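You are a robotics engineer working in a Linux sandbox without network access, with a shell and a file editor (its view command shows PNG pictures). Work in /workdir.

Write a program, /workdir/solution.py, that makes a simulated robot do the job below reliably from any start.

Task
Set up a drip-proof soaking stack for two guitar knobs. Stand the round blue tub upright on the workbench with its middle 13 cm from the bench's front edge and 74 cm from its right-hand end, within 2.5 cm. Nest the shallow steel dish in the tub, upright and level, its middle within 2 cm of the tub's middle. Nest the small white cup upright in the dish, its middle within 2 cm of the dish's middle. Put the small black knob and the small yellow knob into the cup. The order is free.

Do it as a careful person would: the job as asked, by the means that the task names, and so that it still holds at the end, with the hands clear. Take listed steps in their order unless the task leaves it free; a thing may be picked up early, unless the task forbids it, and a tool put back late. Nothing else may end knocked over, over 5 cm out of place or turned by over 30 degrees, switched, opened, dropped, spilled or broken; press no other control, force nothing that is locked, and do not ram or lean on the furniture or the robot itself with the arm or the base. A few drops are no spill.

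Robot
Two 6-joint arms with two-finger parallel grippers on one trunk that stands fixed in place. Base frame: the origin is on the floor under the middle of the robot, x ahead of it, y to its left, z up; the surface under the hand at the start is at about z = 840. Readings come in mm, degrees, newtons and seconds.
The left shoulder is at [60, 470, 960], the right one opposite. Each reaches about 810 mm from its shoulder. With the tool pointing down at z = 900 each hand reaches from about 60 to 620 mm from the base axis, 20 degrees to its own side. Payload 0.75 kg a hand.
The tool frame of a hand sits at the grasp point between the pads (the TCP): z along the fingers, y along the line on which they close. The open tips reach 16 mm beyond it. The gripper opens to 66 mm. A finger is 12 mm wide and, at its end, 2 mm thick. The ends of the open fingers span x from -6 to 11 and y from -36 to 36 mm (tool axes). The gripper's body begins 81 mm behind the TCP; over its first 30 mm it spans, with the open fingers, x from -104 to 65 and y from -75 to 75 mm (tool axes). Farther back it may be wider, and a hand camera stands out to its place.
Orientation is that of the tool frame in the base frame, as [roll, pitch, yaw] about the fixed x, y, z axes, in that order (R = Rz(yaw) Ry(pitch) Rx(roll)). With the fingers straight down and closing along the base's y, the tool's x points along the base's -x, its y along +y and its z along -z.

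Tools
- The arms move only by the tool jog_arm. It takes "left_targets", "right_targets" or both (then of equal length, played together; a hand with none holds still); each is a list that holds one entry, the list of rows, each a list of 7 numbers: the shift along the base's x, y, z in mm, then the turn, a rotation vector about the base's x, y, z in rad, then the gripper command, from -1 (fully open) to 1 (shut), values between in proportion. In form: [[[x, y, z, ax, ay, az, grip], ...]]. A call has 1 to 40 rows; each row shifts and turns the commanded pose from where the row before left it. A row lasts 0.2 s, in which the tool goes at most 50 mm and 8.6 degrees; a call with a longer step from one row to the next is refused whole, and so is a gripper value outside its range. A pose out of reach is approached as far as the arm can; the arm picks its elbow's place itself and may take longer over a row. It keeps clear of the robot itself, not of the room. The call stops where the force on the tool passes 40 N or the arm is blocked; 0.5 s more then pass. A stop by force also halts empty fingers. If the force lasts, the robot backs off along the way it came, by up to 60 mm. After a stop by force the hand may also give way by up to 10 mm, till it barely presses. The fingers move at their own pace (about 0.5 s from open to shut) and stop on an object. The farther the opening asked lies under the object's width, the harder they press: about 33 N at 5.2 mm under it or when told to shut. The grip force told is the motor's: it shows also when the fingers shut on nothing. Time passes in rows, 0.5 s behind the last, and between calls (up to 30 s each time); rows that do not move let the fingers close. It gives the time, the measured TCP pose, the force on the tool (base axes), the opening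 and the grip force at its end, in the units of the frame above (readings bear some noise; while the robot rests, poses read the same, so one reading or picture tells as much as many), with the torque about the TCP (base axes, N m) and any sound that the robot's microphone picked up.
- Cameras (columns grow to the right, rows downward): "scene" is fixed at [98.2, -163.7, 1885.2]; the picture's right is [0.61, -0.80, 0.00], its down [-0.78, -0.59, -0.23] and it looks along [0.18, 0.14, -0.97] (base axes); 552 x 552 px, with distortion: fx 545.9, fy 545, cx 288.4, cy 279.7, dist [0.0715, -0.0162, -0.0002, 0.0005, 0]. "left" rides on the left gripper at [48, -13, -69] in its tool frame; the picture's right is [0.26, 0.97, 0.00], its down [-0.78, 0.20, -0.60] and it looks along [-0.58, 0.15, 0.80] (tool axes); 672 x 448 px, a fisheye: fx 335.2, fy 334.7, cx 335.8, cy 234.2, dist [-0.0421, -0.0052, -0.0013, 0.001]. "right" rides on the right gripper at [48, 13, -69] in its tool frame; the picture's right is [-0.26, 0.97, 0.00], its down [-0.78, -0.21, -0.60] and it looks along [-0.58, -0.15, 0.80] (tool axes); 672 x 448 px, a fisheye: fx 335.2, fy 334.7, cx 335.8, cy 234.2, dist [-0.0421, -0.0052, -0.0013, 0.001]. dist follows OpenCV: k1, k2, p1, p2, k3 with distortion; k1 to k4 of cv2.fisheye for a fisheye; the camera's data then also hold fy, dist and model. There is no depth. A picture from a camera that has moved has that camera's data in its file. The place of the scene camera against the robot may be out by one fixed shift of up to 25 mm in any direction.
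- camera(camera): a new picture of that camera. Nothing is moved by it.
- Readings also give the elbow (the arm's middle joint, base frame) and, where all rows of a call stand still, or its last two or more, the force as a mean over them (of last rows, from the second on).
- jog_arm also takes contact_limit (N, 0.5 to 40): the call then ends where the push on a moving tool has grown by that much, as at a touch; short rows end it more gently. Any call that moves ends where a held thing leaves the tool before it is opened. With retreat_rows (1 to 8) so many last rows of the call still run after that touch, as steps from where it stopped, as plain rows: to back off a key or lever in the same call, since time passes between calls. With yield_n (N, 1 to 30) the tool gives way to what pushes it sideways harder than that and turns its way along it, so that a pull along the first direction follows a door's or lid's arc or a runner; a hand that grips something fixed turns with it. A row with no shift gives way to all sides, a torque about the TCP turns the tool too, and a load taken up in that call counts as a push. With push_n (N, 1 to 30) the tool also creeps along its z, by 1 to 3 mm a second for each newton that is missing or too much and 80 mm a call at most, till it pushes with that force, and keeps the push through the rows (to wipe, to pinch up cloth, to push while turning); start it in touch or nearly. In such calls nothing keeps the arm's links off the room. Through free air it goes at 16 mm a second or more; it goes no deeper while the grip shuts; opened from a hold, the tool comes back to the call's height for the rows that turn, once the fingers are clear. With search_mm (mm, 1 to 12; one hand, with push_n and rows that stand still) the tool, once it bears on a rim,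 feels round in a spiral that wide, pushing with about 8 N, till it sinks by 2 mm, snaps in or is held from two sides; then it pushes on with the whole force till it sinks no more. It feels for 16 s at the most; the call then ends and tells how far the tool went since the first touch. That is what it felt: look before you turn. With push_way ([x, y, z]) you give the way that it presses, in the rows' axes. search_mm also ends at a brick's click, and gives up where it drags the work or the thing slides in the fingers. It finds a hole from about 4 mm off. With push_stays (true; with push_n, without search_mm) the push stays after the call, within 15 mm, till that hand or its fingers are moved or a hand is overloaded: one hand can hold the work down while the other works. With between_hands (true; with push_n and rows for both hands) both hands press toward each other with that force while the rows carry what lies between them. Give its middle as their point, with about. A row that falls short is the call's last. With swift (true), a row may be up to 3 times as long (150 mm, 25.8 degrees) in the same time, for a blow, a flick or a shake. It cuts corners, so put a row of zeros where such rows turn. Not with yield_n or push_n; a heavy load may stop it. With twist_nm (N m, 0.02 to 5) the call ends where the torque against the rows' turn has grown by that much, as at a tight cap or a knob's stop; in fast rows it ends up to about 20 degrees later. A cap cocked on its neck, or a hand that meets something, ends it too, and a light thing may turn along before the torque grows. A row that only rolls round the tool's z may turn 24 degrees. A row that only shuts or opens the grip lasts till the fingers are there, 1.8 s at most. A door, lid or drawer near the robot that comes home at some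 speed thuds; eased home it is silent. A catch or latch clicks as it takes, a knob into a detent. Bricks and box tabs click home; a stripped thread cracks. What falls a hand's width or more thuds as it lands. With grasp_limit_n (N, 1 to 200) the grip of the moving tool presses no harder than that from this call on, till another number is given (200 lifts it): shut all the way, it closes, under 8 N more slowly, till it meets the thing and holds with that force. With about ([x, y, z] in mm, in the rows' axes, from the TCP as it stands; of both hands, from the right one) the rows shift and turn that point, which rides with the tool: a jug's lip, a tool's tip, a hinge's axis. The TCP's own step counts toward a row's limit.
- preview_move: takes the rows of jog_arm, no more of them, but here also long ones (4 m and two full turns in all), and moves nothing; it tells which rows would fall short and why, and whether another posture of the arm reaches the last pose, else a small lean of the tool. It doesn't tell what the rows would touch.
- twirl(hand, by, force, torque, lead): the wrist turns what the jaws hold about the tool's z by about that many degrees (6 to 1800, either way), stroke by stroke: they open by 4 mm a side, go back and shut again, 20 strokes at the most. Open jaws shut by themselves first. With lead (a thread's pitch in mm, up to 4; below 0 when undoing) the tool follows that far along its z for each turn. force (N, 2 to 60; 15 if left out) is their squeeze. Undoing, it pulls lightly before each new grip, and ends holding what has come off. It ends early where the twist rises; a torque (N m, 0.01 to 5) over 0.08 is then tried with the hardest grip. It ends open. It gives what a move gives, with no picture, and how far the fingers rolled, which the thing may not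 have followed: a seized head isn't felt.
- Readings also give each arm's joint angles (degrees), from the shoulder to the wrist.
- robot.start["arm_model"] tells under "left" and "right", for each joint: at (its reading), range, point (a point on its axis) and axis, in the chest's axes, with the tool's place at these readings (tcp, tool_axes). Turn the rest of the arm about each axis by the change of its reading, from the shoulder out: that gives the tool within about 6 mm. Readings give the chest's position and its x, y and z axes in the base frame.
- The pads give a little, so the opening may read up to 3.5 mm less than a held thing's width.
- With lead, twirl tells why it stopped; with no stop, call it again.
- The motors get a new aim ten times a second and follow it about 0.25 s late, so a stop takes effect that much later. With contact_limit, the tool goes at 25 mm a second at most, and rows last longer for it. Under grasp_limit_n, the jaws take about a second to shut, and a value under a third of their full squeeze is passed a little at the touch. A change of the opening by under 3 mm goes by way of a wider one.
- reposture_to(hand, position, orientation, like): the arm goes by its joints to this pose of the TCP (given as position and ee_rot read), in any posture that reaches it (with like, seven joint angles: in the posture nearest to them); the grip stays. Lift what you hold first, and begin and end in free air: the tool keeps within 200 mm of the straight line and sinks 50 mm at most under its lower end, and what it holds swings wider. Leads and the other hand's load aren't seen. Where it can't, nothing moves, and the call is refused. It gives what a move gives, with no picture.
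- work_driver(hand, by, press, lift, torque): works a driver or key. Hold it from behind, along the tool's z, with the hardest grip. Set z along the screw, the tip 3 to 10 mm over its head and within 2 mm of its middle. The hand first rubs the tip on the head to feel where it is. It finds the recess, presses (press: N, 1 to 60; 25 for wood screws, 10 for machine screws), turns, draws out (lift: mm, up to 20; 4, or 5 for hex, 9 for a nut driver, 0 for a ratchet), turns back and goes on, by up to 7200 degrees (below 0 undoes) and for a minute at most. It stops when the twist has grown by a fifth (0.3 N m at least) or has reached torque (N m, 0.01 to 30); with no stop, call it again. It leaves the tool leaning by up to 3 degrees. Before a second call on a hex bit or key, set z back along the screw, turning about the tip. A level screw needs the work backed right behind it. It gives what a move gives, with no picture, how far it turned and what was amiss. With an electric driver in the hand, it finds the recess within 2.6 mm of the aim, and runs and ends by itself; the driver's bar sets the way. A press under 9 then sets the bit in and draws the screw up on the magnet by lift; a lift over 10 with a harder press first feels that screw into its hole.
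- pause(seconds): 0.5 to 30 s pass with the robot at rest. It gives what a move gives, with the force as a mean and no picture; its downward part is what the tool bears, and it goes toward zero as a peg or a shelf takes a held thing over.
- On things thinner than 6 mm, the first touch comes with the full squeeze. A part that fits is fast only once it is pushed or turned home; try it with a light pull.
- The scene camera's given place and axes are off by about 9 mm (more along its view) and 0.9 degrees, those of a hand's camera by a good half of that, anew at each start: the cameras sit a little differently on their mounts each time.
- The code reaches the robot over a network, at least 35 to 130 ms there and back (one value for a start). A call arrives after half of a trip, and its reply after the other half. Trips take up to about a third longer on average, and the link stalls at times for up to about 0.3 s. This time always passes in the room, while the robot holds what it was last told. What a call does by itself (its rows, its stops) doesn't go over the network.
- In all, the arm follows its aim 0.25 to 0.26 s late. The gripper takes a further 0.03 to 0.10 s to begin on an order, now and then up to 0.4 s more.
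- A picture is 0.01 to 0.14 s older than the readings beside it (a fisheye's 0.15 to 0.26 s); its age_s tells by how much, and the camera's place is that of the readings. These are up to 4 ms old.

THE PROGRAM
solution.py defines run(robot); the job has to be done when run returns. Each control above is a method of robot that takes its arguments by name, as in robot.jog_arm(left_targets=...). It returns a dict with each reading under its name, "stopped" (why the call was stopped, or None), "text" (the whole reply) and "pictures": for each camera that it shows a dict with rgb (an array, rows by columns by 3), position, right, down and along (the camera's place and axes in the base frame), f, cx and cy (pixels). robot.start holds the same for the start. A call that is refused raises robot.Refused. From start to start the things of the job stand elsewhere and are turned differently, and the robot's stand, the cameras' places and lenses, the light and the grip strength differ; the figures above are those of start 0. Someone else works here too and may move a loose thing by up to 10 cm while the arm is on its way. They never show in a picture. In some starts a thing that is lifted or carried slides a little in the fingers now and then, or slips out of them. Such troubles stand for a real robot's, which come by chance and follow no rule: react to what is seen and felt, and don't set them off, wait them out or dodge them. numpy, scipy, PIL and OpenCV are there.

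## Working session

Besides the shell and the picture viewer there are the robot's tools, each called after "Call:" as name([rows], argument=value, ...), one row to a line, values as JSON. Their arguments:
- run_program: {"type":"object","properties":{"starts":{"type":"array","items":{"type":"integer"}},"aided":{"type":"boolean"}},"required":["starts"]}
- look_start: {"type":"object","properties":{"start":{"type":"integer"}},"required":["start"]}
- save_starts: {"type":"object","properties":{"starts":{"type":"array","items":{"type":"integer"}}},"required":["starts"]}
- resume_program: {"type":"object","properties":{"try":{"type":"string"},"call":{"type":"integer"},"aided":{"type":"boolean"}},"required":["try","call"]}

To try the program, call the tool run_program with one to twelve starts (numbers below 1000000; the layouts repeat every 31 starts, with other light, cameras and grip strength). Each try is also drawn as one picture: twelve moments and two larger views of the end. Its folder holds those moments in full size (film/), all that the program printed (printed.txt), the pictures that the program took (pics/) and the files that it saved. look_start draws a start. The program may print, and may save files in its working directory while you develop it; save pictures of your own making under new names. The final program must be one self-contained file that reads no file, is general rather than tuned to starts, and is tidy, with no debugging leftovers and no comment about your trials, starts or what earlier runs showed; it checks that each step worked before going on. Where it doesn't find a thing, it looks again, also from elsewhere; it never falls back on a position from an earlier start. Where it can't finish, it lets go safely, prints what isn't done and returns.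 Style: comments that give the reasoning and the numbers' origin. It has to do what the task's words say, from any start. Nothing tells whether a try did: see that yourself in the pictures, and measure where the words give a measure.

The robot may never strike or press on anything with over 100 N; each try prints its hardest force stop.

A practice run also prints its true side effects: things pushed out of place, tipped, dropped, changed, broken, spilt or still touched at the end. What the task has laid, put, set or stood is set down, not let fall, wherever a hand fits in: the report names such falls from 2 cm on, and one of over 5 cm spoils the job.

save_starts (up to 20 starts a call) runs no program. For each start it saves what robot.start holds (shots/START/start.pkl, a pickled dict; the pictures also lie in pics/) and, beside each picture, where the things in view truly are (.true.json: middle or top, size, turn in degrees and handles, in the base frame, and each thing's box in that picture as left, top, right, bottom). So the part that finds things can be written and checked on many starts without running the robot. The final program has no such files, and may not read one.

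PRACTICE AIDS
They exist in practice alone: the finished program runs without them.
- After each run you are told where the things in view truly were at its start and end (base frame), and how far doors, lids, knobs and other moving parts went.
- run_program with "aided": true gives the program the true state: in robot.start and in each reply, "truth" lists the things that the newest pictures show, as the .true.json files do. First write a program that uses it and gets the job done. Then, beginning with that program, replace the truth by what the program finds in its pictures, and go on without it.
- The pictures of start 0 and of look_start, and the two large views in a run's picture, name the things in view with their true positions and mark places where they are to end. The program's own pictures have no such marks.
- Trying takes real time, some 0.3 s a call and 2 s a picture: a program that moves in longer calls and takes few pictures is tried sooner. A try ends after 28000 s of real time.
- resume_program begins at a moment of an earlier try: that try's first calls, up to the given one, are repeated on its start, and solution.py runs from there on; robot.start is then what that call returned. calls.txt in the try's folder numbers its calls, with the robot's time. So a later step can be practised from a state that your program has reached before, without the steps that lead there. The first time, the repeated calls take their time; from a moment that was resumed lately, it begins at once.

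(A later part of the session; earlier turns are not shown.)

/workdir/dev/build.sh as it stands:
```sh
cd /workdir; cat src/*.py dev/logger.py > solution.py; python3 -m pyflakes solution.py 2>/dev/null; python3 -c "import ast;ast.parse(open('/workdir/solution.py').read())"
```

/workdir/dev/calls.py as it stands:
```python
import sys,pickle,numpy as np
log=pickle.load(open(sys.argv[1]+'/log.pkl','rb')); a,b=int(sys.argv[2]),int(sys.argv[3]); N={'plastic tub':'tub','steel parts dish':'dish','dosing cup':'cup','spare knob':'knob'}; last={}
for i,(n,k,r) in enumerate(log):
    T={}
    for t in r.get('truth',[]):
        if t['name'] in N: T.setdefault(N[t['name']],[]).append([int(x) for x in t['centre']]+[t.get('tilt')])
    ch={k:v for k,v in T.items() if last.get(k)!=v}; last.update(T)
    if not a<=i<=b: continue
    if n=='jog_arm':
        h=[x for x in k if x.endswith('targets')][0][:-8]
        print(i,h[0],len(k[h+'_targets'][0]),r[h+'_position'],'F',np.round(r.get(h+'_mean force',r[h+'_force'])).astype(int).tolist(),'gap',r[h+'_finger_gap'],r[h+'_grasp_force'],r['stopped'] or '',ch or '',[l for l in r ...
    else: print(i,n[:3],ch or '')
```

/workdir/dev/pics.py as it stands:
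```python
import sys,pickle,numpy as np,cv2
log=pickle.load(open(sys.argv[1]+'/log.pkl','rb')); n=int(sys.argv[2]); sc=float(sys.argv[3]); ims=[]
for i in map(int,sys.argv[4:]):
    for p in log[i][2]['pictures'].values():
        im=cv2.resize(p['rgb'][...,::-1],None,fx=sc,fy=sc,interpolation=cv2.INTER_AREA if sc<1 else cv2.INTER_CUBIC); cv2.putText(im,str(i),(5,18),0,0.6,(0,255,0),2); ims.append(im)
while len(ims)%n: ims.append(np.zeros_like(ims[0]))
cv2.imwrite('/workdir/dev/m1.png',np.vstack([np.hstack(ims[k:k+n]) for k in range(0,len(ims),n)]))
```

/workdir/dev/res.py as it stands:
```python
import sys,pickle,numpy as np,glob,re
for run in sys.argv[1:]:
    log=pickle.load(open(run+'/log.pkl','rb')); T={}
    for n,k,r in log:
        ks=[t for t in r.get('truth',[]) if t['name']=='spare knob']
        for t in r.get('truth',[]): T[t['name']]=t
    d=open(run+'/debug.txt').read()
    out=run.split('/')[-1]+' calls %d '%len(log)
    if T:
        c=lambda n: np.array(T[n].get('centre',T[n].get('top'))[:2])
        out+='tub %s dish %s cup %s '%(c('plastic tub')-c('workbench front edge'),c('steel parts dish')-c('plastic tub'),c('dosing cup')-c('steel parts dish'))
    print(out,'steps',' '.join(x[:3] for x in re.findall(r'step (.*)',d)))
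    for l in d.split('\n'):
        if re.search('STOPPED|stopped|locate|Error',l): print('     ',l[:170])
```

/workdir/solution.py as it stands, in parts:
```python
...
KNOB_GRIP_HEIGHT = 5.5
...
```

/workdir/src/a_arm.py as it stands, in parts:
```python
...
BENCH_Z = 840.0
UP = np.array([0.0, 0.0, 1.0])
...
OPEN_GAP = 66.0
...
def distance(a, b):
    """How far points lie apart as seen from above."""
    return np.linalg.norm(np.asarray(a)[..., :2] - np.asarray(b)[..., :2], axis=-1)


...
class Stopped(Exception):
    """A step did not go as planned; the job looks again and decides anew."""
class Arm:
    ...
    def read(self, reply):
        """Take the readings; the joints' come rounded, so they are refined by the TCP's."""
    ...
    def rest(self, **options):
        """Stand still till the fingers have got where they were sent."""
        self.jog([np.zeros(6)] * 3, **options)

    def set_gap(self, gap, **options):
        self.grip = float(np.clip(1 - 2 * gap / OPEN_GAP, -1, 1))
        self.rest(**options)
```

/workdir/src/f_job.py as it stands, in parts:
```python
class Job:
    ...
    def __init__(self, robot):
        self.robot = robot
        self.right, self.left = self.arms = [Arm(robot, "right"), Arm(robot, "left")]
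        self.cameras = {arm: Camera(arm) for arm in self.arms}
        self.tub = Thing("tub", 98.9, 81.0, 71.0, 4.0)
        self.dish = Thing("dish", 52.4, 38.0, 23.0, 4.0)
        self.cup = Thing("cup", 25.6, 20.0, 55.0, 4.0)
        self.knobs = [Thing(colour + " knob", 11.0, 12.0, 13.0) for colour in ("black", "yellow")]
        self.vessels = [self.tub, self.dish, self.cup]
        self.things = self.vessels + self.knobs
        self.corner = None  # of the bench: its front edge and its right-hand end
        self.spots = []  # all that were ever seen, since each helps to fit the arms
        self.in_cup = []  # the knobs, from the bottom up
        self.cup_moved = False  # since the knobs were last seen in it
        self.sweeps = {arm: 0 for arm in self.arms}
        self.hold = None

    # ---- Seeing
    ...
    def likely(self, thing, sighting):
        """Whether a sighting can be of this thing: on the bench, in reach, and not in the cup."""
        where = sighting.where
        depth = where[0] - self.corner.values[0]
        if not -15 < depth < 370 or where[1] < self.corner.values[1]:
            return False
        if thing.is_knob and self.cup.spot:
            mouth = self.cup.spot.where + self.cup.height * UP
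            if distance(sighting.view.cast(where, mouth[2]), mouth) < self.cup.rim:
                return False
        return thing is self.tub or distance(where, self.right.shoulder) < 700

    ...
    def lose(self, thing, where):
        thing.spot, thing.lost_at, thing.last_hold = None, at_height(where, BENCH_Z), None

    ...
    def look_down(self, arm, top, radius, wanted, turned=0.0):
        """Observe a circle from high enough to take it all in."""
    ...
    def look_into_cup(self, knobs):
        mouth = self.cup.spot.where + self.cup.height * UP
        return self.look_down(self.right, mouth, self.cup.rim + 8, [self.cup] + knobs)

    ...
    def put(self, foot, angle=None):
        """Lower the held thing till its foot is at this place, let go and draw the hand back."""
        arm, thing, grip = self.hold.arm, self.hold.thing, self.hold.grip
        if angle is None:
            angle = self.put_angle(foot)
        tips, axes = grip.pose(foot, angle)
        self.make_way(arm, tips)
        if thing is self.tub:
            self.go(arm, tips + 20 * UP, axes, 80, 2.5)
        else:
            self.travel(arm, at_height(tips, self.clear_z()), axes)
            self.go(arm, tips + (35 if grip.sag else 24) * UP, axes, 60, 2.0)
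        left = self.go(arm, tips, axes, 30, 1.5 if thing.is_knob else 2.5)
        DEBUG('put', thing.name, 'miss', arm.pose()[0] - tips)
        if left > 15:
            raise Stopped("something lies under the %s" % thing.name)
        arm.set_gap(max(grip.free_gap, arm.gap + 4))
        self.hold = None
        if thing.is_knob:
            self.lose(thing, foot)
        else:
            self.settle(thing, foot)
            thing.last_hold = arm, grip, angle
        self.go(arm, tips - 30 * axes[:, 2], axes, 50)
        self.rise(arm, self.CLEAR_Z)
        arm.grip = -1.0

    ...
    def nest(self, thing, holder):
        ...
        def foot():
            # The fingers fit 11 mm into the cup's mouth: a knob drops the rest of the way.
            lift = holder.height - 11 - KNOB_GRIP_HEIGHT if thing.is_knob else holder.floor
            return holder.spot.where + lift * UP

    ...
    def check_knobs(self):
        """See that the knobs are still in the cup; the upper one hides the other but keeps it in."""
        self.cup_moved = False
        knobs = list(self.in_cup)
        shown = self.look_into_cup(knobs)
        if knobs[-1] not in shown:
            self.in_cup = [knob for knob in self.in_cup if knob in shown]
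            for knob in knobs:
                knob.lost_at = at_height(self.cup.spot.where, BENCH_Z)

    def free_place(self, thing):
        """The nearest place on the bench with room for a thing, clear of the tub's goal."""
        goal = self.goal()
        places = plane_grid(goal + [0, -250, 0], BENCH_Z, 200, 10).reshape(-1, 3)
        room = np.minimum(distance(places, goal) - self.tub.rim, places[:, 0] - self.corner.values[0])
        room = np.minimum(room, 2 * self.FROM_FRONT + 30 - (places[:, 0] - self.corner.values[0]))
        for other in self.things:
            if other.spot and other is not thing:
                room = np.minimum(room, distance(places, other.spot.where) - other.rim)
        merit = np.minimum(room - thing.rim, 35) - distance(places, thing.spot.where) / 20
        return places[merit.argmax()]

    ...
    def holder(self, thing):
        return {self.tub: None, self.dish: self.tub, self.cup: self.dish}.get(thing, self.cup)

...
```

```bash
cd /workdir && python - <<'E'
def sub(f,a,b,n=1):
    s=open(f).read(); assert s.count(a)>=1,(f,a); open(f,'w').write(s.replace(a,b) if n==0 else s.replace(a,b,n))
F='src/f_job.py'; A='src/a_arm.py'
sub(F,'''            # The fingers fit 11 mm into the cup's mouth: a knob drops the rest of the way.
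            lift = holder.height - 11 - KNOB_GRIP_HEIGHT if thing.is_knob else holder.floor''','''            # The tapered fingers fill the cup's mouth 9 mm down, so they stop at 6 mm and
            # a knob drops the rest of the way, 4 cm at most.
            lift = holder.height - 6 - KNOB_GRIP_HEIGHT if thing.is_knob else holder.floor''')
sub(F,'''        arm.set_gap(max(grip.free_gap, arm.gap + 4))
        self.hold = None
        if thing.is_knob:
            self.lose(thing, foot)
''','''        arm.set_gap(max(grip.free_gap, arm.gap + 4))
        self.hold = None
        if thing.is_knob:
            self.lose(thing, foot)
            if foot[2] > BENCH_Z + 20:
                arm.set_gap(12)  # the light cup would ride up on fingers that touch its wall
''')
sub(F,'''        mouth = self.cup.spot.where + self.cup.height * UP
        return self.look_down(self.right, mouth, self.cup.rim + 8, [self.cup] + knobs)
''','''        cup, where = self.cup, self.cup.spot.where
        shown = self.look_down(self.right, where + cup.height * UP, cup.rim + 8, [cup] + knobs)
        if cup not in shown:
            self.lose(cup, where)
            raise Stopped("the cup is not where it was")
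        return shown
''')
sub(F,'''        self.cup_moved = False
        knobs = list(self.in_cup)
        shown = self.look_into_cup(knobs)
''','''        knobs = list(self.in_cup)
        shown = self.look_into_cup(knobs)
        self.cup_moved = False
''')
sub(F,'''        room = np.minimum(distance(places, goal) - self.tub.rim, places[:, 0] - self.corner.values[0])
        room = np.minimum(room, 2 * self.FROM_FRONT + 30 - (places[:, 0] - self.corner.values[0]))
''','''        # The work strip ends 290 mm behind the front edge, where the tools begin to lie.
        depth = places[:, 0] - self.corner.values[0]
        room = np.min([distance(places, goal) - self.tub.rim, depth, 290 - depth], 0)
''')
sub(A,'''        self.grip = float(np.clip(1 - 2 * gap / OPEN_GAP, -1, 1))
        self.rest(**options)''','''        self.grip = float(np.clip(1 - 2 * gap / OPEN_GAP, -1, 1))
        self.rest(**options)
        if self.gap < gap - 1.5:
            self.rest()  # now and then the fingers begin late''')
E
sh dev/build.sh; python -m pyflakes solution.py 2>&1 | head -3
```

```text
python3.13: No module named pyflakes
```

Call:
run_program(starts=[10,3,6,7,9,12,13,14,15,16], aided=true)

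```text
start 10: the program ran to its end; ended at 320 s after 127 calls; force stops 0; side effects: none; picture: runs/011_start10/film.png
truly, at the start (base frame, mm): plastic tub middle [385.0, 196.0, 875.0], turned 179.0 degrees; workbench front edge top [325.0, -20.0, 840.0], turned -90.0 degrees; steel parts dish middle [408.0, -200.0, 852.0], turned -168.0 degrees; floor tub top [385.0, 196.0, 844.0], turned 179.0 degrees; dosing cup middle [271.0, -318.0, 868.0], turned -109.0 degrees; parts dish top [408.0, -200.0, 844.0], turned -168.0 degrees; spare knob middle [445.0, -372.0, 846.0], turned 15.0 degrees; spare knob middle [248.0, -410.0, 846.0], turned -30.0 degrees; masking tape scrap middle [520.0, 455.0, 841.0]; cross screwdriver middle [520.0, 300.0, 852.0], turned -86.0 degrees; spare fretboard middle [520.0, -260.0, 843.0], turned -88.0 degrees; masking tape scrap middle [595.0, 445.0, 841.0]
truly, at the end (base frame, mm): plastic tub middle [319.0, -19.0, 875.0], turned 158.0 degrees; workbench front edge top [325.0, -20.0, 840.0], turned -90.0 degrees; steel parts dish middle [321.0, -23.0, 856.0], turned -149.0 degrees; floor tub top [319.0, -19.0, 844.0], turned 158.0 degrees; dosing cup middle [323.0, -22.0, 876.0], turned -87.0 degrees; parts dish top [321.0, -23.0, 848.0], turned -149.0 degrees; spare knob middle [330.0, -20.0, 871.0], turned 61.0 degrees; spare knob middle [323.0, -21.0, 858.0], turned 10.0 degrees; masking tape scrap middle [520.0, 455.0, 841.0]; pliers middle [522.0, -600.0, 848.0], turned -100.0 degrees; cross screwdriver middle [520.0, 300.0, 852.0], turned -86.0 degrees; fret file middle [588.0, -430.0, 845.0], turned -86.0 degrees; masking tape scrap middle [595.0, 445.0, 841.0]; spare fretboard middle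 [520.0, -260.0, 843.0], turned -88.0 degrees; ground wire middle [647.0, 314.0, 886.0], turned to 3.9 degrees (shut 0.0, open 12.0); wiring jig middle [640.0, 315.0, 860.0], turned -90.0 degrees
truly, parts that move: cleaner start button slides from 0 (shut) to 2 (open) mm: -0 at the start, -0 to -0 on the way, -0 at the end; ground wire turns from 0 (shut) to 12 (open) degrees: 3.9 at the start, 3.9 to 3.9 on the way, 3.9 at the end
cpu 65 s

start 3: the program ran to its end; ended at 325 s after 133 calls; force stops 0; side effects: none; picture: runs/011_start3/film.png
truly, at the start (base frame, mm): plastic tub middle [300.0, 260.0, 875.0], turned 86.0 degrees; workbench front edge top [325.0, -20.0, 840.0], turned -90.0 degrees; steel parts dish middle [356.0, -241.0, 852.0], turned -90.0 degrees; floor tub top [300.0, 260.0, 844.0], turned 86.0 degrees; dosing cup middle [245.0, -253.0, 868.0], turned -91.0 degrees; parts dish top [356.0, -241.0, 844.0], turned -90.0 degrees; spare knob middle [454.0, -309.0, 846.0], turned -94.0 degrees; spare knob middle [248.0, -420.0, 846.0], turned 71.0 degrees; masking tape scrap middle [520.0, 455.0, 841.0]; cross screwdriver middle [520.0, 300.0, 852.0], turned -86.0 degrees; spare fretboard middle [520.0, -260.0, 843.0], turned -88.0 degrees; masking tape scrap middle [595.0, 445.0, 841.0]; wiring jig middle [640.0, 315.0, 860.0], turned -90.0 degrees; fret file middle [588.0, -430.0, 845.0], turned -86.0 degrees; job card middle [635.0, -240.0, 840.0]; polish tin middle [540.0, 180.0, 850.0], turned -90.0 degrees
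truly, at the end (base frame, mm): plastic tub middle [321.0, -28.0, 875.0], turned 64.0 degrees; workbench front edge top [325.0, -20.0, 840.0], turned -90.0 degrees; steel parts dish middle [319.0, -29.0, 856.0], turned -84.0 degrees; floor tub top [321.0, -28.0, 844.0], turned 64.0 degrees; dosing cup middle [318.0, -27.0, 876.0], turned -81.0 degrees; parts dish top [319.0, -29.0, 848.0], turned -84.0 degrees; masking tape scrap middle [520.0, 455.0, 841.0]; pliers middle [522.0, -600.0, 848.0], turned -100.0 degrees; cross screwdriver middle [520.0, 300.0, 852.0], turned -86.0 degrees; fret file middle [588.0, -430.0, 845.0], turned -86.0 degrees; masking tape scrap middle [595.0, 445.0, 841.0]; spare fretboard middle [520.0, -260.0, 843.0], turned -88.0 degrees; ground wire middle [647.0, 314.0, 886.0], turned to 3.9 degrees (shut 0.0, open 12.0); wiring jig middle [640.0, 315.0, 860.0], turned -90.0 degrees; rubber stamp middle [670.0, -370.0, 879.0], turned -90.0 degrees; ink pad middle [700.0, -490.0, 848.0], turned -90.0 degrees
truly, parts that move: ground wire turns from 0 (shut) to 12 (open) degrees: 3.9 at the start, 3.9 to 3.9 on the way, 3.9 at the end; cleaner start button slides from 0 (shut) to 2 (open) mm: -0 at the start, -0 to -0 on the way, -0 at the end
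cpu 64 s

start 6: the program ran to its end; ended at 380 s after 154 calls; force stops 0; side effects: none; picture: runs/011_start6/film.png
truly, at the start (base frame, mm): plastic tub middle [375.0, 376.0, 875.0], turned 82.0 degrees; workbench front edge top [375.0, 30.0, 840.0], turned -90.0 degrees; steel parts dish middle [444.0, -180.0, 852.0], turned 76.0 degrees; floor tub top [375.0, 376.0, 844.0], turned 82.0 degrees; dosing cup middle [291.0, -127.0, 868.0], turned -123.0 degrees; parts dish top [444.0, -180.0, 844.0], turned 76.0 degrees; spare knob middle [390.0, -331.0, 846.0], turned -46.0 degrees; spare knob middle [334.0, -315.0, 846.0], turned 100.0 degrees; spare fretboard middle [570.0, -210.0, 843.0], turned -88.0 degrees; felt polishing pad middle [610.0, 150.0, 863.0], turned -90.0 degrees; polish tin middle [590.0, 230.0, 850.0], turned -90.0 degrees
truly, at the end (base frame, mm): plastic tub middle [368.0, 22.0, 875.0], turned 35.0 degrees; workbench front edge top [375.0, 30.0, 840.0], turned -90.0 degrees; steel parts dish middle [366.0, 20.0, 856.0], turned 97.0 degrees; floor tub top [368.0, 22.0, 844.0], turned 35.0 degrees; dosing cup middle [366.0, 20.0, 876.0], turned -122.0 degrees; parts dish top [366.0, 20.0, 848.0], turned 97.0 degrees; spare knob middle [365.0, 16.0, 871.0], turned -4.0 degrees; spare knob middle [366.0, 24.0, 858.0], turned 128.0 degrees; masking tape scrap middle [570.0, 505.0, 841.0]; pliers middle [572.0, -550.0, 848.0], turned -100.0 degrees; cross screwdriver middle [570.0, 350.0, 852.0], turned -86.0 degrees; masking tape scrap middle [645.0, 495.0, 841.0]; fret file middle [638.0, -380.0, 845.0], turned -86.0 degrees; spare fretboard middle [570.0, -210.0, 843.0], turned -88.0 degrees; polish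 tin middle [590.0, 230.0, 850.0], turned -90.0 degrees; wiring jig middle [690.0, 365.0, 860.0], turned -90.0 degrees
cpu 64 s

start 7: the program ran to its end; ended at 386 s after 160 calls; force stops 0; side effects: none; picture: runs/011_start7/film.png
truly, at the start (base frame, mm): plastic tub middle [287.0, 221.0, 875.0], turned 178.0 degrees; workbench front edge top [325.0, -70.0, 840.0], turned -90.0 degrees; steel parts dish middle [385.0, -261.0, 852.0], turned 161.0 degrees; floor tub top [287.0, 221.0, 844.0], turned 178.0 degrees; dosing cup middle [232.0, -270.0, 868.0], turned -78.0 degrees; parts dish top [385.0, -261.0, 844.0], turned 161.0 degrees; spare knob middle [254.0, -495.0, 846.0], turned -158.0 degrees; spare knob middle [221.0, -448.0, 846.0], turned -94.0 degrees; masking tape scrap middle [520.0, 405.0, 841.0]; masking tape scrap middle [595.0, 395.0, 841.0]; spare fretboard middle [520.0, -310.0, 843.0], turned -88.0 degrees; cross screwdriver middle [520.0, 250.0, 852.0], turned -86.0 degrees; spring cavity cover middle [680.0, 725.0, 965.0], turned -104.0 degrees; fret file middle [588.0, -480.0, 845.0], turned -86.0 degrees; job card middle [635.0, -290.0, 840.0]
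truly, at the end (base frame, mm): plastic tub middle [324.0, -76.0, 875.0], turned 154.0 degrees; workbench front edge top [325.0, -70.0, 840.0], turned -90.0 degrees; steel parts dish middle [324.0, -78.0, 856.0], turned -176.0 degrees; floor tub top [324.0, -76.0, 844.0], turned 154.0 degrees; dosing cup middle [324.0, -78.0, 876.0], turned -71.0 degrees; parts dish top [324.0, -78.0, 848.0], turned -176.0 degrees; spare knob middle [324.0, -78.0, 871.0], turned -95.0 degrees; masking tape scrap middle [520.0, 405.0, 841.0]; spare fretboard middle [520.0, -310.0, 843.0], turned -88.0 degrees; pliers middle [522.0, -650.0, 848.0], turned -100.0 degrees; fret file middle [588.0, -480.0, 845.0], turned -86.0 degrees; cross screwdriver middle [520.0, 250.0, 852.0], turned -86.0 degrees; masking tape scrap middle [595.0, 395.0, 841.0]; rubber stamp middle [670.0, -420.0, 879.0], turned -90.0 degrees; job card middle [635.0, -290.0, 840.0]; ink pad middle [700.0, -540.0, 848.0], turned -90.0 degrees
truly, parts that move: ground wire turns from 0 (shut) to 12 (open) degrees: 3.9 at the start, 3.9 to 3.9 on the way, 3.9 at the end; top tool cabinet drawer slides from 0 (shut) to 365 (open) mm: 0 at the start, 0 to 0 on the way, 0 at the end; second tool cabinet drawer slides from 0 (shut) to 365 (open) mm: 0 at the start, 0 to 0 on the way, 0 at the end
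the black knob slipped out of the fingers
cpu 71 s

start 9: the program ran to its end; ended at 361 s after 142 calls; force stops 0; side effects: none; picture: runs/011_start9/film.png
truly, at the start (base frame, mm): plastic tub middle [362.0, 134.0, 875.0], turned 8.0 degrees; workbench front edge top [325.0, -70.0, 840.0], turned -90.0 degrees; steel parts dish middle [399.0, -281.0, 852.0], turned 178.0 degrees; floor tub top [362.0, 134.0, 844.0], turned 8.0 degrees; dosing cup middle [280.0, -286.0, 868.0], turned -12.0 degrees; parts dish top [399.0, -281.0, 844.0], turned 178.0 degrees; spare knob middle [222.0, -277.0, 846.0], turned 56.0 degrees; spare knob middle [347.0, -362.0, 846.0], turned -126.0 degrees; masking tape scrap middle [520.0, 405.0, 841.0]; spare fretboard middle [520.0, -310.0, 843.0], turned -88.0 degrees; masking tape scrap middle [595.0, 395.0, 841.0]; fret file middle [588.0, -480.0, 845.0], turned -86.0 degrees; cross screwdriver middle [520.0, 250.0, 852.0], turned -86.0 degrees; pliers middle [522.0, -650.0, 848.0], turned -100.0 degrees; rubber stamp middle [670.0, -420.0, 879.0], turned -90.0 degrees; job card middle [635.0, -290.0, 840.0]
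truly, at the end (base frame, mm): plastic tub middle [322.0, -77.0, 875.0], turned -9.0 degrees; workbench front edge top [325.0, -70.0, 840.0], turned -90.0 degrees; steel parts dish middle [321.0, -79.0, 856.0], turned -174.0 degrees; floor tub top [322.0, -77.0, 844.0], turned -9.0 degrees; dosing cup middle [323.0, -76.0, 876.0], turned 5.0 degrees; parts dish top [321.0, -79.0, 848.0], turned -174.0 degrees; spare knob middle [322.0, -75.0, 871.0], turned 121.0 degrees; spare knob middle [322.0, -75.0, 858.0], turned -90.0 degrees; masking tape scrap middle [520.0, 405.0, 841.0]; spare fretboard middle [520.0, -310.0, 843.0], turned -88.0 degrees; pliers middle [522.0, -650.0, 848.0], turned -100.0 degrees; fret file middle [588.0, -480.0, 845.0], turned -86.0 degrees; cross screwdriver middle [520.0, 250.0, 852.0], turned -86.0 degrees; masking tape scrap middle [595.0, 395.0, 841.0]; rubber stamp middle [670.0, -420.0, 879.0], turned -90.0 degrees; job card middle [635.0, -290.0, 840.0]
truly, parts that move: ground wire turns from 0 (shut) to 12 (open) degrees: 3.9 at the start, 3.9 to 3.9 on the way, 3.9 at the end; top tool cabinet drawer slides from 0 (shut) to 365 (open) mm: 0 at the start, 0 to 0 on the way, 0 at the end; second tool cabinet drawer slides from 0 (shut) to 365 (open) mm: 0 at the start, 0 to 0 on the way, 0 at the end
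cpu 64 s

start 12: the program ran to its end; ended at 363 s after 150 calls; force stops 0; side effects: none; picture: runs/011_start12/film.png
truly, at the start (base frame, mm): plastic tub middle [346.0, 245.0, 875.0], turned -166.0 degrees; workbench front edge top [325.0, -20.0, 840.0], turned -90.0 degrees; steel parts dish middle [390.0, -229.0, 852.0], turned 122.0 degrees; floor tub top [346.0, 245.0, 844.0], turned -166.0 degrees; dosing cup middle [276.0, -228.0, 868.0], turned 100.0 degrees; parts dish top [390.0, -229.0, 844.0], turned 122.0 degrees; spare knob middle [350.0, -419.0, 846.0], turned -140.0 degrees; spare knob middle [237.0, -323.0, 846.0], turned 168.0 degrees; masking tape scrap middle [520.0, 455.0, 841.0]; cross screwdriver middle [520.0, 300.0, 852.0], turned -86.0 degrees; masking tape scrap middle [595.0, 445.0, 841.0]; spare fretboard middle [520.0, -260.0, 843.0], turned -88.0 degrees; ground wire middle [647.0, 314.0, 886.0], turned to 3.9 degrees (shut 0.0, open 12.0); wiring jig middle [640.0, 315.0, 860.0], turned -90.0 degrees; fret file middle [588.0, -430.0, 845.0], turned -86.0 degrees; polish tin middle [540.0, 180.0, 850.0], turned -90.0 degrees
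truly, at the end (base frame, mm): plastic tub middle [330.0, -19.0, 875.0], turned -178.0 degrees; workbench front edge top [325.0, -20.0, 840.0], turned -90.0 degrees; steel parts dish middle [329.0, -19.0, 856.0], turned 147.0 degrees; floor tub top [330.0, -19.0, 844.0], turned -178.0 degrees; dosing cup middle [332.0, -18.0, 876.0], turned 111.0 degrees; parts dish top [329.0, -19.0, 848.0], turned 147.0 degrees; spare knob middle [326.0, -15.0, 871.0], turned -87.0 degrees; spare knob middle [332.0, -18.0, 858.0], turned -170.0 degrees; masking tape scrap middle [520.0, 455.0, 841.0]; pliers middle [522.0, -600.0, 848.0], turned -100.0 degrees; cross screwdriver middle [520.0, 300.0, 852.0], turned -86.0 degrees; fret file middle [588.0, -430.0, 845.0], turned -86.0 degrees; masking tape scrap middle [595.0, 445.0, 841.0]; spare fretboard middle [520.0, -260.0, 843.0], turned -88.0 degrees; wiring jig middle [640.0, 315.0, 860.0], turned -90.0 degrees; rubber stamp middle [670.0, -370.0, 879.0], turned -90.0 degrees
truly, parts that move: ground wire turns from 0 (shut) to 12 (open) degrees: 3.9 at the start, 3.9 to 3.9 on the way, 3.9 at the end
cpu 66 s

start 13: the program ran to its end; ended at 322 s after 127 calls; force stops 0; side effects: none; picture: runs/011_start13/film.png
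truly, at the start (base frame, mm): plastic tub middle [315.0, 261.0, 875.0], turned 176.0 degrees; workbench front edge top [325.0, 30.0, 840.0], turned -90.0 degrees; steel parts dish middle [384.0, -154.0, 852.0], turned 95.0 degrees; floor tub top [315.0, 261.0, 844.0], turned 176.0 degrees; dosing cup middle [246.0, -290.0, 868.0], turned 105.0 degrees; parts dish top [384.0, -154.0, 844.0], turned 95.0 degrees; spare knob middle [225.0, -375.0, 846.0], turned 90.0 degrees; spare knob middle [320.0, -239.0, 846.0], turned 122.0 degrees; felt polishing pad middle [560.0, 150.0, 863.0], turned -90.0 degrees; string winder middle [602.0, -29.0, 848.0], turned -65.0 degrees; polish tin middle [540.0, 230.0, 850.0], turned -90.0 degrees; fret brush middle [615.0, 60.0, 857.0], turned -20.0 degrees; spare fretboard middle [520.0, -210.0, 843.0], turned -88.0 degrees; used potentiometer middle [602.0, 183.0, 854.0], turned -60.0 degrees; fret file middle [588.0, -380.0, 845.0], turned -86.0 degrees; used potentiometer middle [666.0, 112.0, 854.0], turned 20.0 degrees
truly, at the end (base frame, mm): plastic tub middle [325.0, 31.0, 875.0], turned 159.0 degrees; workbench front edge top [325.0, 30.0, 840.0], turned -90.0 degrees; steel parts dish middle [326.0, 30.0, 856.0], turned 113.0 degrees; floor tub top [325.0, 31.0, 844.0], turned 159.0 degrees; dosing cup middle [325.0, 30.0, 876.0], turned 122.0 degrees; parts dish top [326.0, 30.0, 848.0], turned 113.0 degrees; spare knob middle [327.0, 24.0, 871.0], turned 100.0 degrees; spare knob middle [326.0, 32.0, 858.0], turned 141.0 degrees; masking tape scrap middle [520.0, 505.0, 841.0]; pliers middle [522.0, -550.0, 848.0], turned -100.0 degrees; cross screwdriver middle [520.0, 350.0, 852.0], turned -86.0 degrees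; wire clipping middle [569.0, 374.0, 841.0], turned -115.0 degrees; masking tape scrap middle [595.0, 495.0, 841.0]; fret file middle [588.0, -380.0, 845.0], turned -86.0 degrees; ground wire middle [647.0, 364.0, 886.0], turned to 3.9 degrees (shut 0.0, open 12.0); polish tin middle [540.0, 230.0, 850.0], turned -90.0 degrees
truly, parts that move: ground wire turns from 0 (shut) to 12 (open) degrees: 3.9 at the start, 3.9 to 3.9 on the way, 3.9 at the end
cpu 63 s

start 14: the program ran to its end; ended at 376 s after 157 calls; force stops 0; side effects: none; picture: runs/011_start14/film.png
truly, at the start (base frame, mm): plastic tub middle [351.0, 281.0, 875.0], turned 171.0 degrees; workbench front edge top [375.0, -20.0, 840.0], turned -90.0 degrees; steel parts dish middle [454.0, -267.0, 852.0], turned 90.0 degrees; floor tub top [351.0, 281.0, 844.0], turned 171.0 degrees; dosing cup middle [334.0, -244.0, 868.0], turned 112.0 degrees; parts dish top [454.0, -267.0, 844.0], turned 90.0 degrees; spare knob middle [371.0, -400.0, 846.0], turned -113.0 degrees; spare knob middle [336.0, -343.0, 846.0], turned 91.0 degrees; masking tape scrap middle [570.0, 455.0, 841.0]; cross screwdriver middle [570.0, 300.0, 852.0], turned -86.0 degrees; masking tape scrap middle [645.0, 445.0, 841.0]; spare fretboard middle [570.0, -260.0, 843.0], turned -88.0 degrees; fret file middle [638.0, -430.0, 845.0], turned -86.0 degrees; wiring jig middle [690.0, 315.0, 860.0], turned -90.0 degrees; pliers middle [572.0, -600.0, 848.0], turned -100.0 degrees; polish tin middle [590.0, 180.0, 850.0], turned -90.0 degrees
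truly, at the end (base frame, mm): plastic tub middle [367.0, -24.0, 875.0], turned 137.0 degrees; workbench front edge top [375.0, -20.0, 840.0], turned -90.0 degrees; steel parts dish middle [367.0, -19.0, 856.0], turned 120.0 degrees; floor tub top [367.0, -24.0, 844.0], turned 137.0 degrees; dosing cup middle [370.0, -17.0, 876.0], turned 128.0 degrees; parts dish top [367.0, -19.0, 848.0], turned 120.0 degrees; spare knob middle [374.0, -22.0, 871.0], turned -37.0 degrees; spare knob middle [369.0, -17.0, 858.0], turned 120.0 degrees; masking tape scrap middle [570.0, 455.0, 841.0]; pliers middle [572.0, -600.0, 848.0], turned -100.0 degrees; cross screwdriver middle [570.0, 300.0, 852.0], turned -86.0 degrees; fret file middle [638.0, -430.0, 845.0], turned -86.0 degrees; masking tape scrap middle [645.0, 445.0, 841.0]; spare fretboard middle [570.0, -260.0, 843.0], turned -88.0 degrees
truly, parts that move: ground wire turns from 0 (shut) to 12 (open) degrees: 3.9 at the start, 3.9 to 3.9 on the way, 3.9 at the end; top tool cabinet drawer slides from 0 (shut) to 365 (open) mm: 0 at the start, 0 to 0 on the way, 0 at the end; second tool cabinet drawer slides from 0 (shut) to 365 (open) mm: 0 at the start, 0 to 0 on the way, 0 at the end; cleaner start button slides from 0 (shut) to 2 (open) mm: -0 at the start, -0 to -0 on the way, -0 at the end
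the yellow knob has been moved
cpu 69 s

start 15: the program ran to its end; ended at 365 s after 146 calls; force stops 0; side effects: none; picture: runs/011_start15/film.png
truly, at the start (base frame, mm): plastic tub middle [303.0, 331.0, 875.0], turned 88.0 degrees; workbench front edge top [325.0, 30.0, 840.0], turned -90.0 degrees; steel parts dish middle [363.0, -168.0, 852.0], turned 77.0 degrees; floor tub top [303.0, 331.0, 844.0], turned 88.0 degrees; dosing cup middle [240.0, -202.0, 868.0], turned -13.0 degrees; parts dish top [363.0, -168.0, 844.0], turned 77.0 degrees; spare knob middle [388.0, -270.0, 846.0], turned 6.0 degrees; spare knob middle [233.0, -137.0, 846.0], turned 41.0 degrees; spare fretboard middle [520.0, -210.0, 843.0], turned -88.0 degrees; fret file middle [588.0, -380.0, 845.0], turned -86.0 degrees; job card middle [635.0, -190.0, 840.0]; felt polishing pad middle [560.0, 150.0, 863.0], turned -90.0 degrees; polish tin middle [540.0, 230.0, 850.0], turned -90.0 degrees; string winder middle [602.0, -29.0, 848.0], turned -65.0 degrees; rubber stamp middle [670.0, -320.0, 879.0], turned -90.0 degrees; pliers middle [522.0, -550.0, 848.0], turned -100.0 degrees
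truly, at the end (base frame, mm): plastic tub middle [322.0, 25.0, 875.0], turned 109.0 degrees; workbench front edge top [325.0, 30.0, 840.0], turned -90.0 degrees; steel parts dish middle [320.0, 24.0, 856.0], turned 100.0 degrees; floor tub top [322.0, 25.0, 844.0], turned 109.0 degrees; dosing cup middle [321.0, 25.0, 876.0], turned -7.0 degrees; parts dish top [320.0, 24.0, 848.0], turned 100.0 degrees; spare knob middle [321.0, 23.0, 871.0], turned 37.0 degrees; spare knob middle [323.0, 26.0, 858.0], turned 19.0 degrees; masking tape scrap middle [520.0, 505.0, 841.0]; pliers middle [522.0, -550.0, 848.0], turned -100.0 degrees; cross screwdriver middle [520.0, 350.0, 852.0], turned -86.0 degrees; masking tape scrap middle [595.0, 495.0, 841.0]; fret file middle [588.0, -380.0, 845.0], turned -86.0 degrees; polish tin middle [540.0, 230.0, 850.0], turned -90.0 degrees; wiring jig middle [640.0, 365.0, 860.0], turned -90.0 degrees; spare fretboard middle [520.0, -210.0, 843.0], turned -88.0 degrees
truly, parts that move: ground wire turns from 0 (shut) to 12 (open) degrees: 3.9 at the start, 3.9 to 3.9 on the way, 3.9 at the end; second tool cabinet drawer slides from 0 (shut) to 365 (open) mm: 0 at the start, 0 to 0 on the way, 0 at the end
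cpu 64 s

start 16: the program ran to its end; ended at 599 s after 221 calls; force stops 0; side effects: none; picture: runs/011_start16/film.png
truly, at the start (base frame, mm): plastic tub middle [274.0, 189.0, 875.0], turned -87.0 degrees; workbench front edge top [325.0, -20.0, 840.0], turned -90.0 degrees; steel parts dish middle [398.0, -212.0, 852.0], turned 159.0 degrees; floor tub top [274.0, 189.0, 844.0], turned -87.0 degrees; dosing cup middle [233.0, -175.0, 868.0], turned 143.0 degrees; parts dish top [398.0, -212.0, 844.0], turned 159.0 degrees; spare knob middle [293.0, -430.0, 846.0], turned -45.0 degrees; spare knob middle [403.0, -305.0, 846.0], turned 8.0 degrees; masking tape scrap middle [520.0, 455.0, 841.0]; cross screwdriver middle [520.0, 300.0, 852.0], turned -86.0 degrees; masking tape scrap middle [595.0, 445.0, 841.0]; spare fretboard middle [520.0, -260.0, 843.0], turned -88.0 degrees; wiring jig middle [640.0, 315.0, 860.0], turned -90.0 degrees; fret file middle [588.0, -430.0, 845.0], turned -86.0 degrees; pliers middle [522.0, -600.0, 848.0], turned -100.0 degrees; polish tin middle [540.0, 180.0, 850.0], turned -90.0 degrees
truly, at the end (base frame, mm): plastic tub middle [320.0, -18.0, 875.0], turned -107.0 degrees; workbench front edge top [325.0, -20.0, 840.0], turned -90.0 degrees; steel parts dish middle [321.0, -20.0, 856.0], turned 135.0 degrees; floor tub top [320.0, -18.0, 844.0], turned -107.0 degrees; dosing cup middle [320.0, -18.0, 876.0], turned 123.0 degrees; parts dish top [321.0, -20.0, 848.0], turned 135.0 degrees; spare knob middle [324.0, -12.0, 871.0], turned -16.0 degrees; masking tape scrap middle [520.0, 455.0, 841.0]; pliers middle [522.0, -600.0, 848.0], turned -100.0 degrees; cross screwdriver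 middle [520.0, 300.0, 852.0], turned -86.0 degrees; masking tape scrap middle [595.0, 445.0, 841.0]; fret file middle [588.0, -430.0, 845.0], turned -86.0 degrees; spare fretboard middle [520.0, -260.0, 843.0], turned -88.0 degrees; wiring jig middle [640.0, 315.0, 860.0], turned -90.0 degrees; rubber stamp middle [670.0, -370.0, 879.0], turned -90.0 degrees; polish tin middle [540.0, 180.0, 850.0], turned -90.0 degrees
truly, parts that move: ground wire turns from 0 (shut) to 12 (open) degrees: 3.9 at the start, 3.9 to 3.9 on the way, 3.9 at the end
the fingers met something on the way to the tub
the fingers met something on the way to the tub
the tub is not where it was
the tub is not where it was
the tub is not where it was
the tub is not where it was
the tub is not where it was
cpu 97 s
```

```bash
cd /workdir; python dev/res.py runs/011_* | cut -c1-170; sed -n '/step tub/,$p' runs/011_start16/debug.txt | grep -vE "see (dish|cup)" | cut -c1-170 | head -70
```

```text
011_start10 calls 128 tub [-6.  1.] dish [ 2. -4.] cup [2. 1.]  steps bla yel tub dis cup
011_start12 calls 151 tub [5. 1.] dish [-1.  0.] cup [3. 1.]  steps bla yel tub tub dis cup
011_start13 calls 128 tub [0. 1.] dish [ 1. -1.] cup [-1.  0.]  steps bla yel tub dis cup
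011_start14 calls 158 tub [-8. -4.] dish [0. 5.] cup [3. 2.]  steps bla yel yel tub dis tub cup
       43 STOPPED the yellow knob has been moved
011_start15 calls 147 tub [-3. -5.] dish [-2. -1.] cup [1. 1.]  steps bla yel tub tub dis cup
011_start16 calls 222 tub [-5.  2.] dish [ 1. -2.] cup [-1.  2.]  steps bla yel tub tub tub tub tub tub tub tub cup dis dis cup
       69 STOPPED the fingers met something on the way to the tub
       70 locate tub [272.9 187.8 840. ]
       81 STOPPED the fingers met something on the way to the tub
       82 locate tub [272.2 186.4 840. ]
      108 STOPPED the tub is not where it was
      108 locate tub [336.  -30.3 840. ]
      112 STOPPED the tub is not where it was
      112 locate tub [335.8 -30.1 840. ]
      116 STOPPED the tub is not where it was
      116 locate tub [339.2 -30.6 840. ]
      120 STOPPED the tub is not where it was
      120 locate tub [335.8 -30.  840. ]
      124 STOPPED the tub is not where it was
011_start3 calls 134 tub [-4. -8.] dish [-2. -1.] cup [-1.  2.]  steps bla yel tub dis cup
011_start6 calls 155 tub [-7. -8.] dish [-2. -2.] cup [0. 0.]  steps bla yel tub tub dis cup
011_start7 calls 161 tub [-1. -6.] dish [ 0. -2.] cup [0. 0.]  steps bla bla yel tub dis tub cup
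       28 STOPPED the black knob slipped out of the fingers
       31 locate black knob [ 223.4 -447.8  840. ]
011_start9 calls 143 tub [-3. -7.] dish [-1. -2.] cup [2. 3.]  steps bla yel tub tub dis cup
 63 step tub
 63 plan tub [(22.5, 'right', 72), (21.5, 'right', 72), (22.5, 'left', -53), (21.5, 'left', -53)]
 65   see tub [272.5 188.7 840. ] [0.96, 0.89, 0.85, 1.0]
 69 pick tub miss [-1.4 -0.8 11.8]
 69 STOPPED the fingers met something on the way to the tub
 70 locate tub [272.9 187.8 840. ]
 74   see tub [272.4 185.5 840. ] [0.98, 0.95, 0.88, 1.0]
 74   new spot tub was None
 74 step tub
 74 plan tub [(22.5, 'right', 72), (21.5, 'right', 72), (22.5, 'left', -53), (21.5, 'left', -53)]
 77   see tub [273.2 186.7 840. ] [0.96, 0.95, 0.85, 1.0]
 81 pick tub miss [-0.1 -2.  11.7]
 81 STOPPED the fingers met something on the way to the tub
 82 locate tub [272.2 186.4 840. ]
 86   see tub [272.  185.7 840. ] [0.98, 0.94, 0.89, 1.0]
 86   new spot tub was None
 86 step tub
 86 plan tub [(22.5, 'right', 72), (21.5, 'right', 72), (22.5, 'left', -53), (21.5, 'left', -53)]
 89   see tub [272.2 186.5 840. ] [0.96, 0.95, 0.83, 1.0]
 95 pick tub miss [ 0.7 -0.1 -0. ]
 96 gap 2.1
101 put tub miss [0.1 1.4 1.9]
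106   see tub [336.8 -30.3 840. ] [0.94, 0.58, 0.92, 1.01]
106   new spot tub was [325.5 -26.3 840. ]
106 step tub
108 reject tub [335.1 -35.  911. ] [0.81, 0.25, 0.88, 0.99]
108 reject tub [330.8 -19.3 911. ] [0.8, 0.27, 0.86, 1.02]
108 STOPPED the tub is not where it was
108 locate tub [336.  -30.3 840. ]
110   see tub [336.7 -30.3 840. ] [0.94, 0.6, 0.93, 1.01]
110   new spot tub was None
110 reject dish [ 434.9 -117.9  863. ] [0.45, 0.61, 0.89, 1.02]
110 step tub
110 plan tub [(22.5, 'right', 58), (21.5, 'right', 58), (22.5, 'left', -61), (21.5, 'left', -61)]
112 reject tub [342.5 -30.4 911. ] [0.82, 0.17, 0.88, 0.99]
112 STOPPED the tub is not where it was
112 locate tub [335.8 -30.1 840. ]
114   see tub [339.9 -30.9 840. ] [0.95, 0.52, 0.92, 1.02]
114   new spot tub was None
114 reject dish [ 434.7 -117.8  863. ] [0.44, 0.56, 0.89, 1.02]
114 step tub
114 plan tub [(22.5, 'right', 58), (21.5, 'right', 58), (22.5, 'left', -61), (21.5, 'left', -61)]
116 reject tub [330.7 -34.8 911. ] [0.82, 0.28, 0.81, 0.99]
116 reject tub [336.9 -19.4 911. ] [0.83, 0.23, 0.86, 1.02]
116 STOPPED the tub is not where it was
116 locate tub [339.2 -30.6 840. ]
118   see tub [336.3 -30.1 840. ] [0.95, 0.52, 0.9, 1.01]
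118   new spot tub was None
118 reject dish [ 434.3 -117.3  863. ] [0.46, 0.62, 0.9, 1.03]
118 step tub
118 plan tub [(22.5, 'right', 58), (21.5, 'right', 58), (22.5, 'left', -61), (21.5, 'left', -61)]
120 reject tub [332.8 -31.5 911. ] [0.84, 0.3, 0.83, 1.0]
120 reject tub [339.3 -31.6 911. ] [0.83, 0.24, 0.88, 0.99]
120 STOPPED the tub is not where it was
120 locate tub [335.8 -30.  840. ]
122   see tub [340.3 -30.7 840. ] [0.96, 0.46, 0.93, 1.02]
122   new spot tub was None
122 reject dish [ 434.7 -117.7  863. ] [0.45, 0.56, 0.89, 1.01]
122 step tub
122 plan tub [(22.5, 'right', 58), (21.5, 'right', 58), (22.5, 'left', -61), (21.5, 'left', -61)]
124 reject tub [328.6 -37.6 911. ] [0.83, 0.36, 0.82, 0.97]
124 reject tub [337.4 -17.1 911. ] [0.83, 0.23, 0.86, 1.04]
124 STOPPED the tub is not where it was
124 step cup
124 plan cup [(22.5, 'right', 60), (21.5, 'right', 60), (20.5, 'right', 60)]
130 pick cup miss [ 1.3 -0.5 -0.2]
131 gap 45.2
137   see tub [329.6 -30.1 840. ] [0.51, 1.0, 0.39, 0.95]
137   new spot tub was None
140   new spot dish was [ 397.7 -213.4  840. ]
```

```bash
cd /workdir/dev && python calls.py ../runs/011_start16 64 108 | cut -c1-150; python pics.py ../runs/011_start16 2 1 65 89 106 108
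```

```text
64 r 24 [265.4, 81.2, 986.8] F [-10, -28, -8] gap 66.2 0.0   
65 cam 
66 r 3 [264.4, 82.9, 985.4] F [-3, -8, -1] gap 40.5 0.0   
67 r 8 [235.7, 92.6, 932.7] F [10, 29, 2] gap 40.5 0.1   
68 r 3 [235.7, 96.2, 940.2] F [1, 2, -7] gap 40.5 0.1   
69 r 10 [236.3, 104.5, 910.9] F [1, 2, 6] gap 40.5 0.1   
70 r 7 [236.7, 104.9, 961.5] F [-3, -10, -8] gap 40.5 0.1   
71 r 5 [236.6, 104.7, 982.8] F [-8, -27, -7] gap 66.0 0.1   
72 r 36 [326.8, -469.1, 1095.2] F [-11, 0, -10] gap 66.0 0.0   
73 l 26 [278.1, 190.2, 1087.2] F [-9, 13, -10] gap 65.8 0.0   
74 cam 
75 l 17 [327.1, 472.4, 1087.6] F [10, -1, 5] gap 65.8 0.0   
76 r 36 [264.2, 82.0, 984.4] F [-4, -12, -2] gap 66.0 0.1   
77 cam 
78 r 3 [264.0, 82.7, 982.9] F [-3, -8, -1] gap 40.0 0.1   
79 r 8 [236.0, 93.1, 933.2] F [9, 30, 2] gap 40.0 0.0   
80 r 3 [234.5, 96.9, 940.9] F [1, 3, -7] gap 40.0 0.0   
81 r 10 [237.6, 103.1, 911.0] F [1, 2, 6] gap 40.0 0.0   
82 r 7 [238.6, 103.7, 958.6] F [-2, -8, -8] gap 40.0 0.0   
83 r 5 [238.4, 102.8, 985.6] F [-9, -28, -8] gap 66.4 0.0   
84 r 36 [326.3, -468.0, 1094.9] F [-10, 0, -9] gap 66.4 0.1   
85 l 17 [276.6, 188.1, 1086.5] F [-9, 13, -10] gap 65.8 0.1   
86 cam 
87 l 17 [326.9, 472.7, 1088.6] F [10, -1, 5] gap 65.8 0.0   
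88 r 36 [265.9, 84.2, 983.8] F [-10, -28, -8] gap 66.4 0.1   
89 cam 
90 r 3 [265.5, 84.5, 984.0] F [-8, -21, -6] gap 39.9 0.0   
91 r 8 [236.0, 93.9, 932.2] F [9, 29, 2] gap 39.9 0.1   
92 r 3 [235.6, 95.8, 942.4] F [4, 12, -3] gap 39.9 0.1   
93 r 10 [236.0, 105.0, 907.8] F [-3, -10, 2] gap 39.9 0.0   
94 r 3 [237.3, 104.2, 899.0] F [-8, -24, -2] gap 39.9 0.0   
95 r 3 [238.6, 105.6, 899.2] F [-8, -25, -3] gap 39.9 0.0   
96 r 3 [238.9, 105.9, 899.2] F [-7, -20, -1] gap 2.1 26.0  {'tub': [[287, 184, 879, 3]]} 
97 r 7 [238.0, 104.8, 909.9] F [-1, -5, -8] gap 2.1 26.4  {'tub': [[285, 183, 888, 2]]} 
98 r 20 [273.3, -96.5, 927.9] F [8, 15, -2] gap 2.1 26.1  {'tub': [[337, -29, 909, 3]]} 
99 r 10 [273.7, -96.2, 906.8] F [0, 3, 10] gap 2.2 26.2  {'tub': [[339, -30, 893, 8]], 'dish': [[431, -117, 852, 0]]} 
100 r 3 [273.1, -96.7, 900.6] F [-8, -11, 6] gap 2.7 26.1  {'tub': [[339, -32, 892, 12]], 'dish': [[432, -118, 852, 0]]} 
101 r 3 [273.6, -96.1, 899.3] F [-9, -11, 8] gap 3.2 25.5  {'tub': [[340, -32, 893, 13]], 'dish': [[433, -118, 852, 0]]} 
102 r 3 [273.7, -95.8, 899.6] F [1, 0, 0] gap 30.1 0.0  {'tub': [[345, -26, 887, 9]]} 
103 r 7 [270.7, -107.6, 915.0] F [3, 7, -7] gap 30.1 0.0  {'tub': [[340, -30, 887, 9]]} 
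104 r 6 [271.9, -109.2, 959.1] F [0, 1, -9] gap 30.1 0.1  {'tub': [[339, -32, 887, 9]]} 
105 r 23 [268.6, -44.2, 1091.7] F [-11, -22, -14] gap 65.9 0.0   
106 cam 
107 r 26 [315.7, -117.6, 989.7] F [10, 15, 2] gap 65.9 0.1   
108 cam 
```

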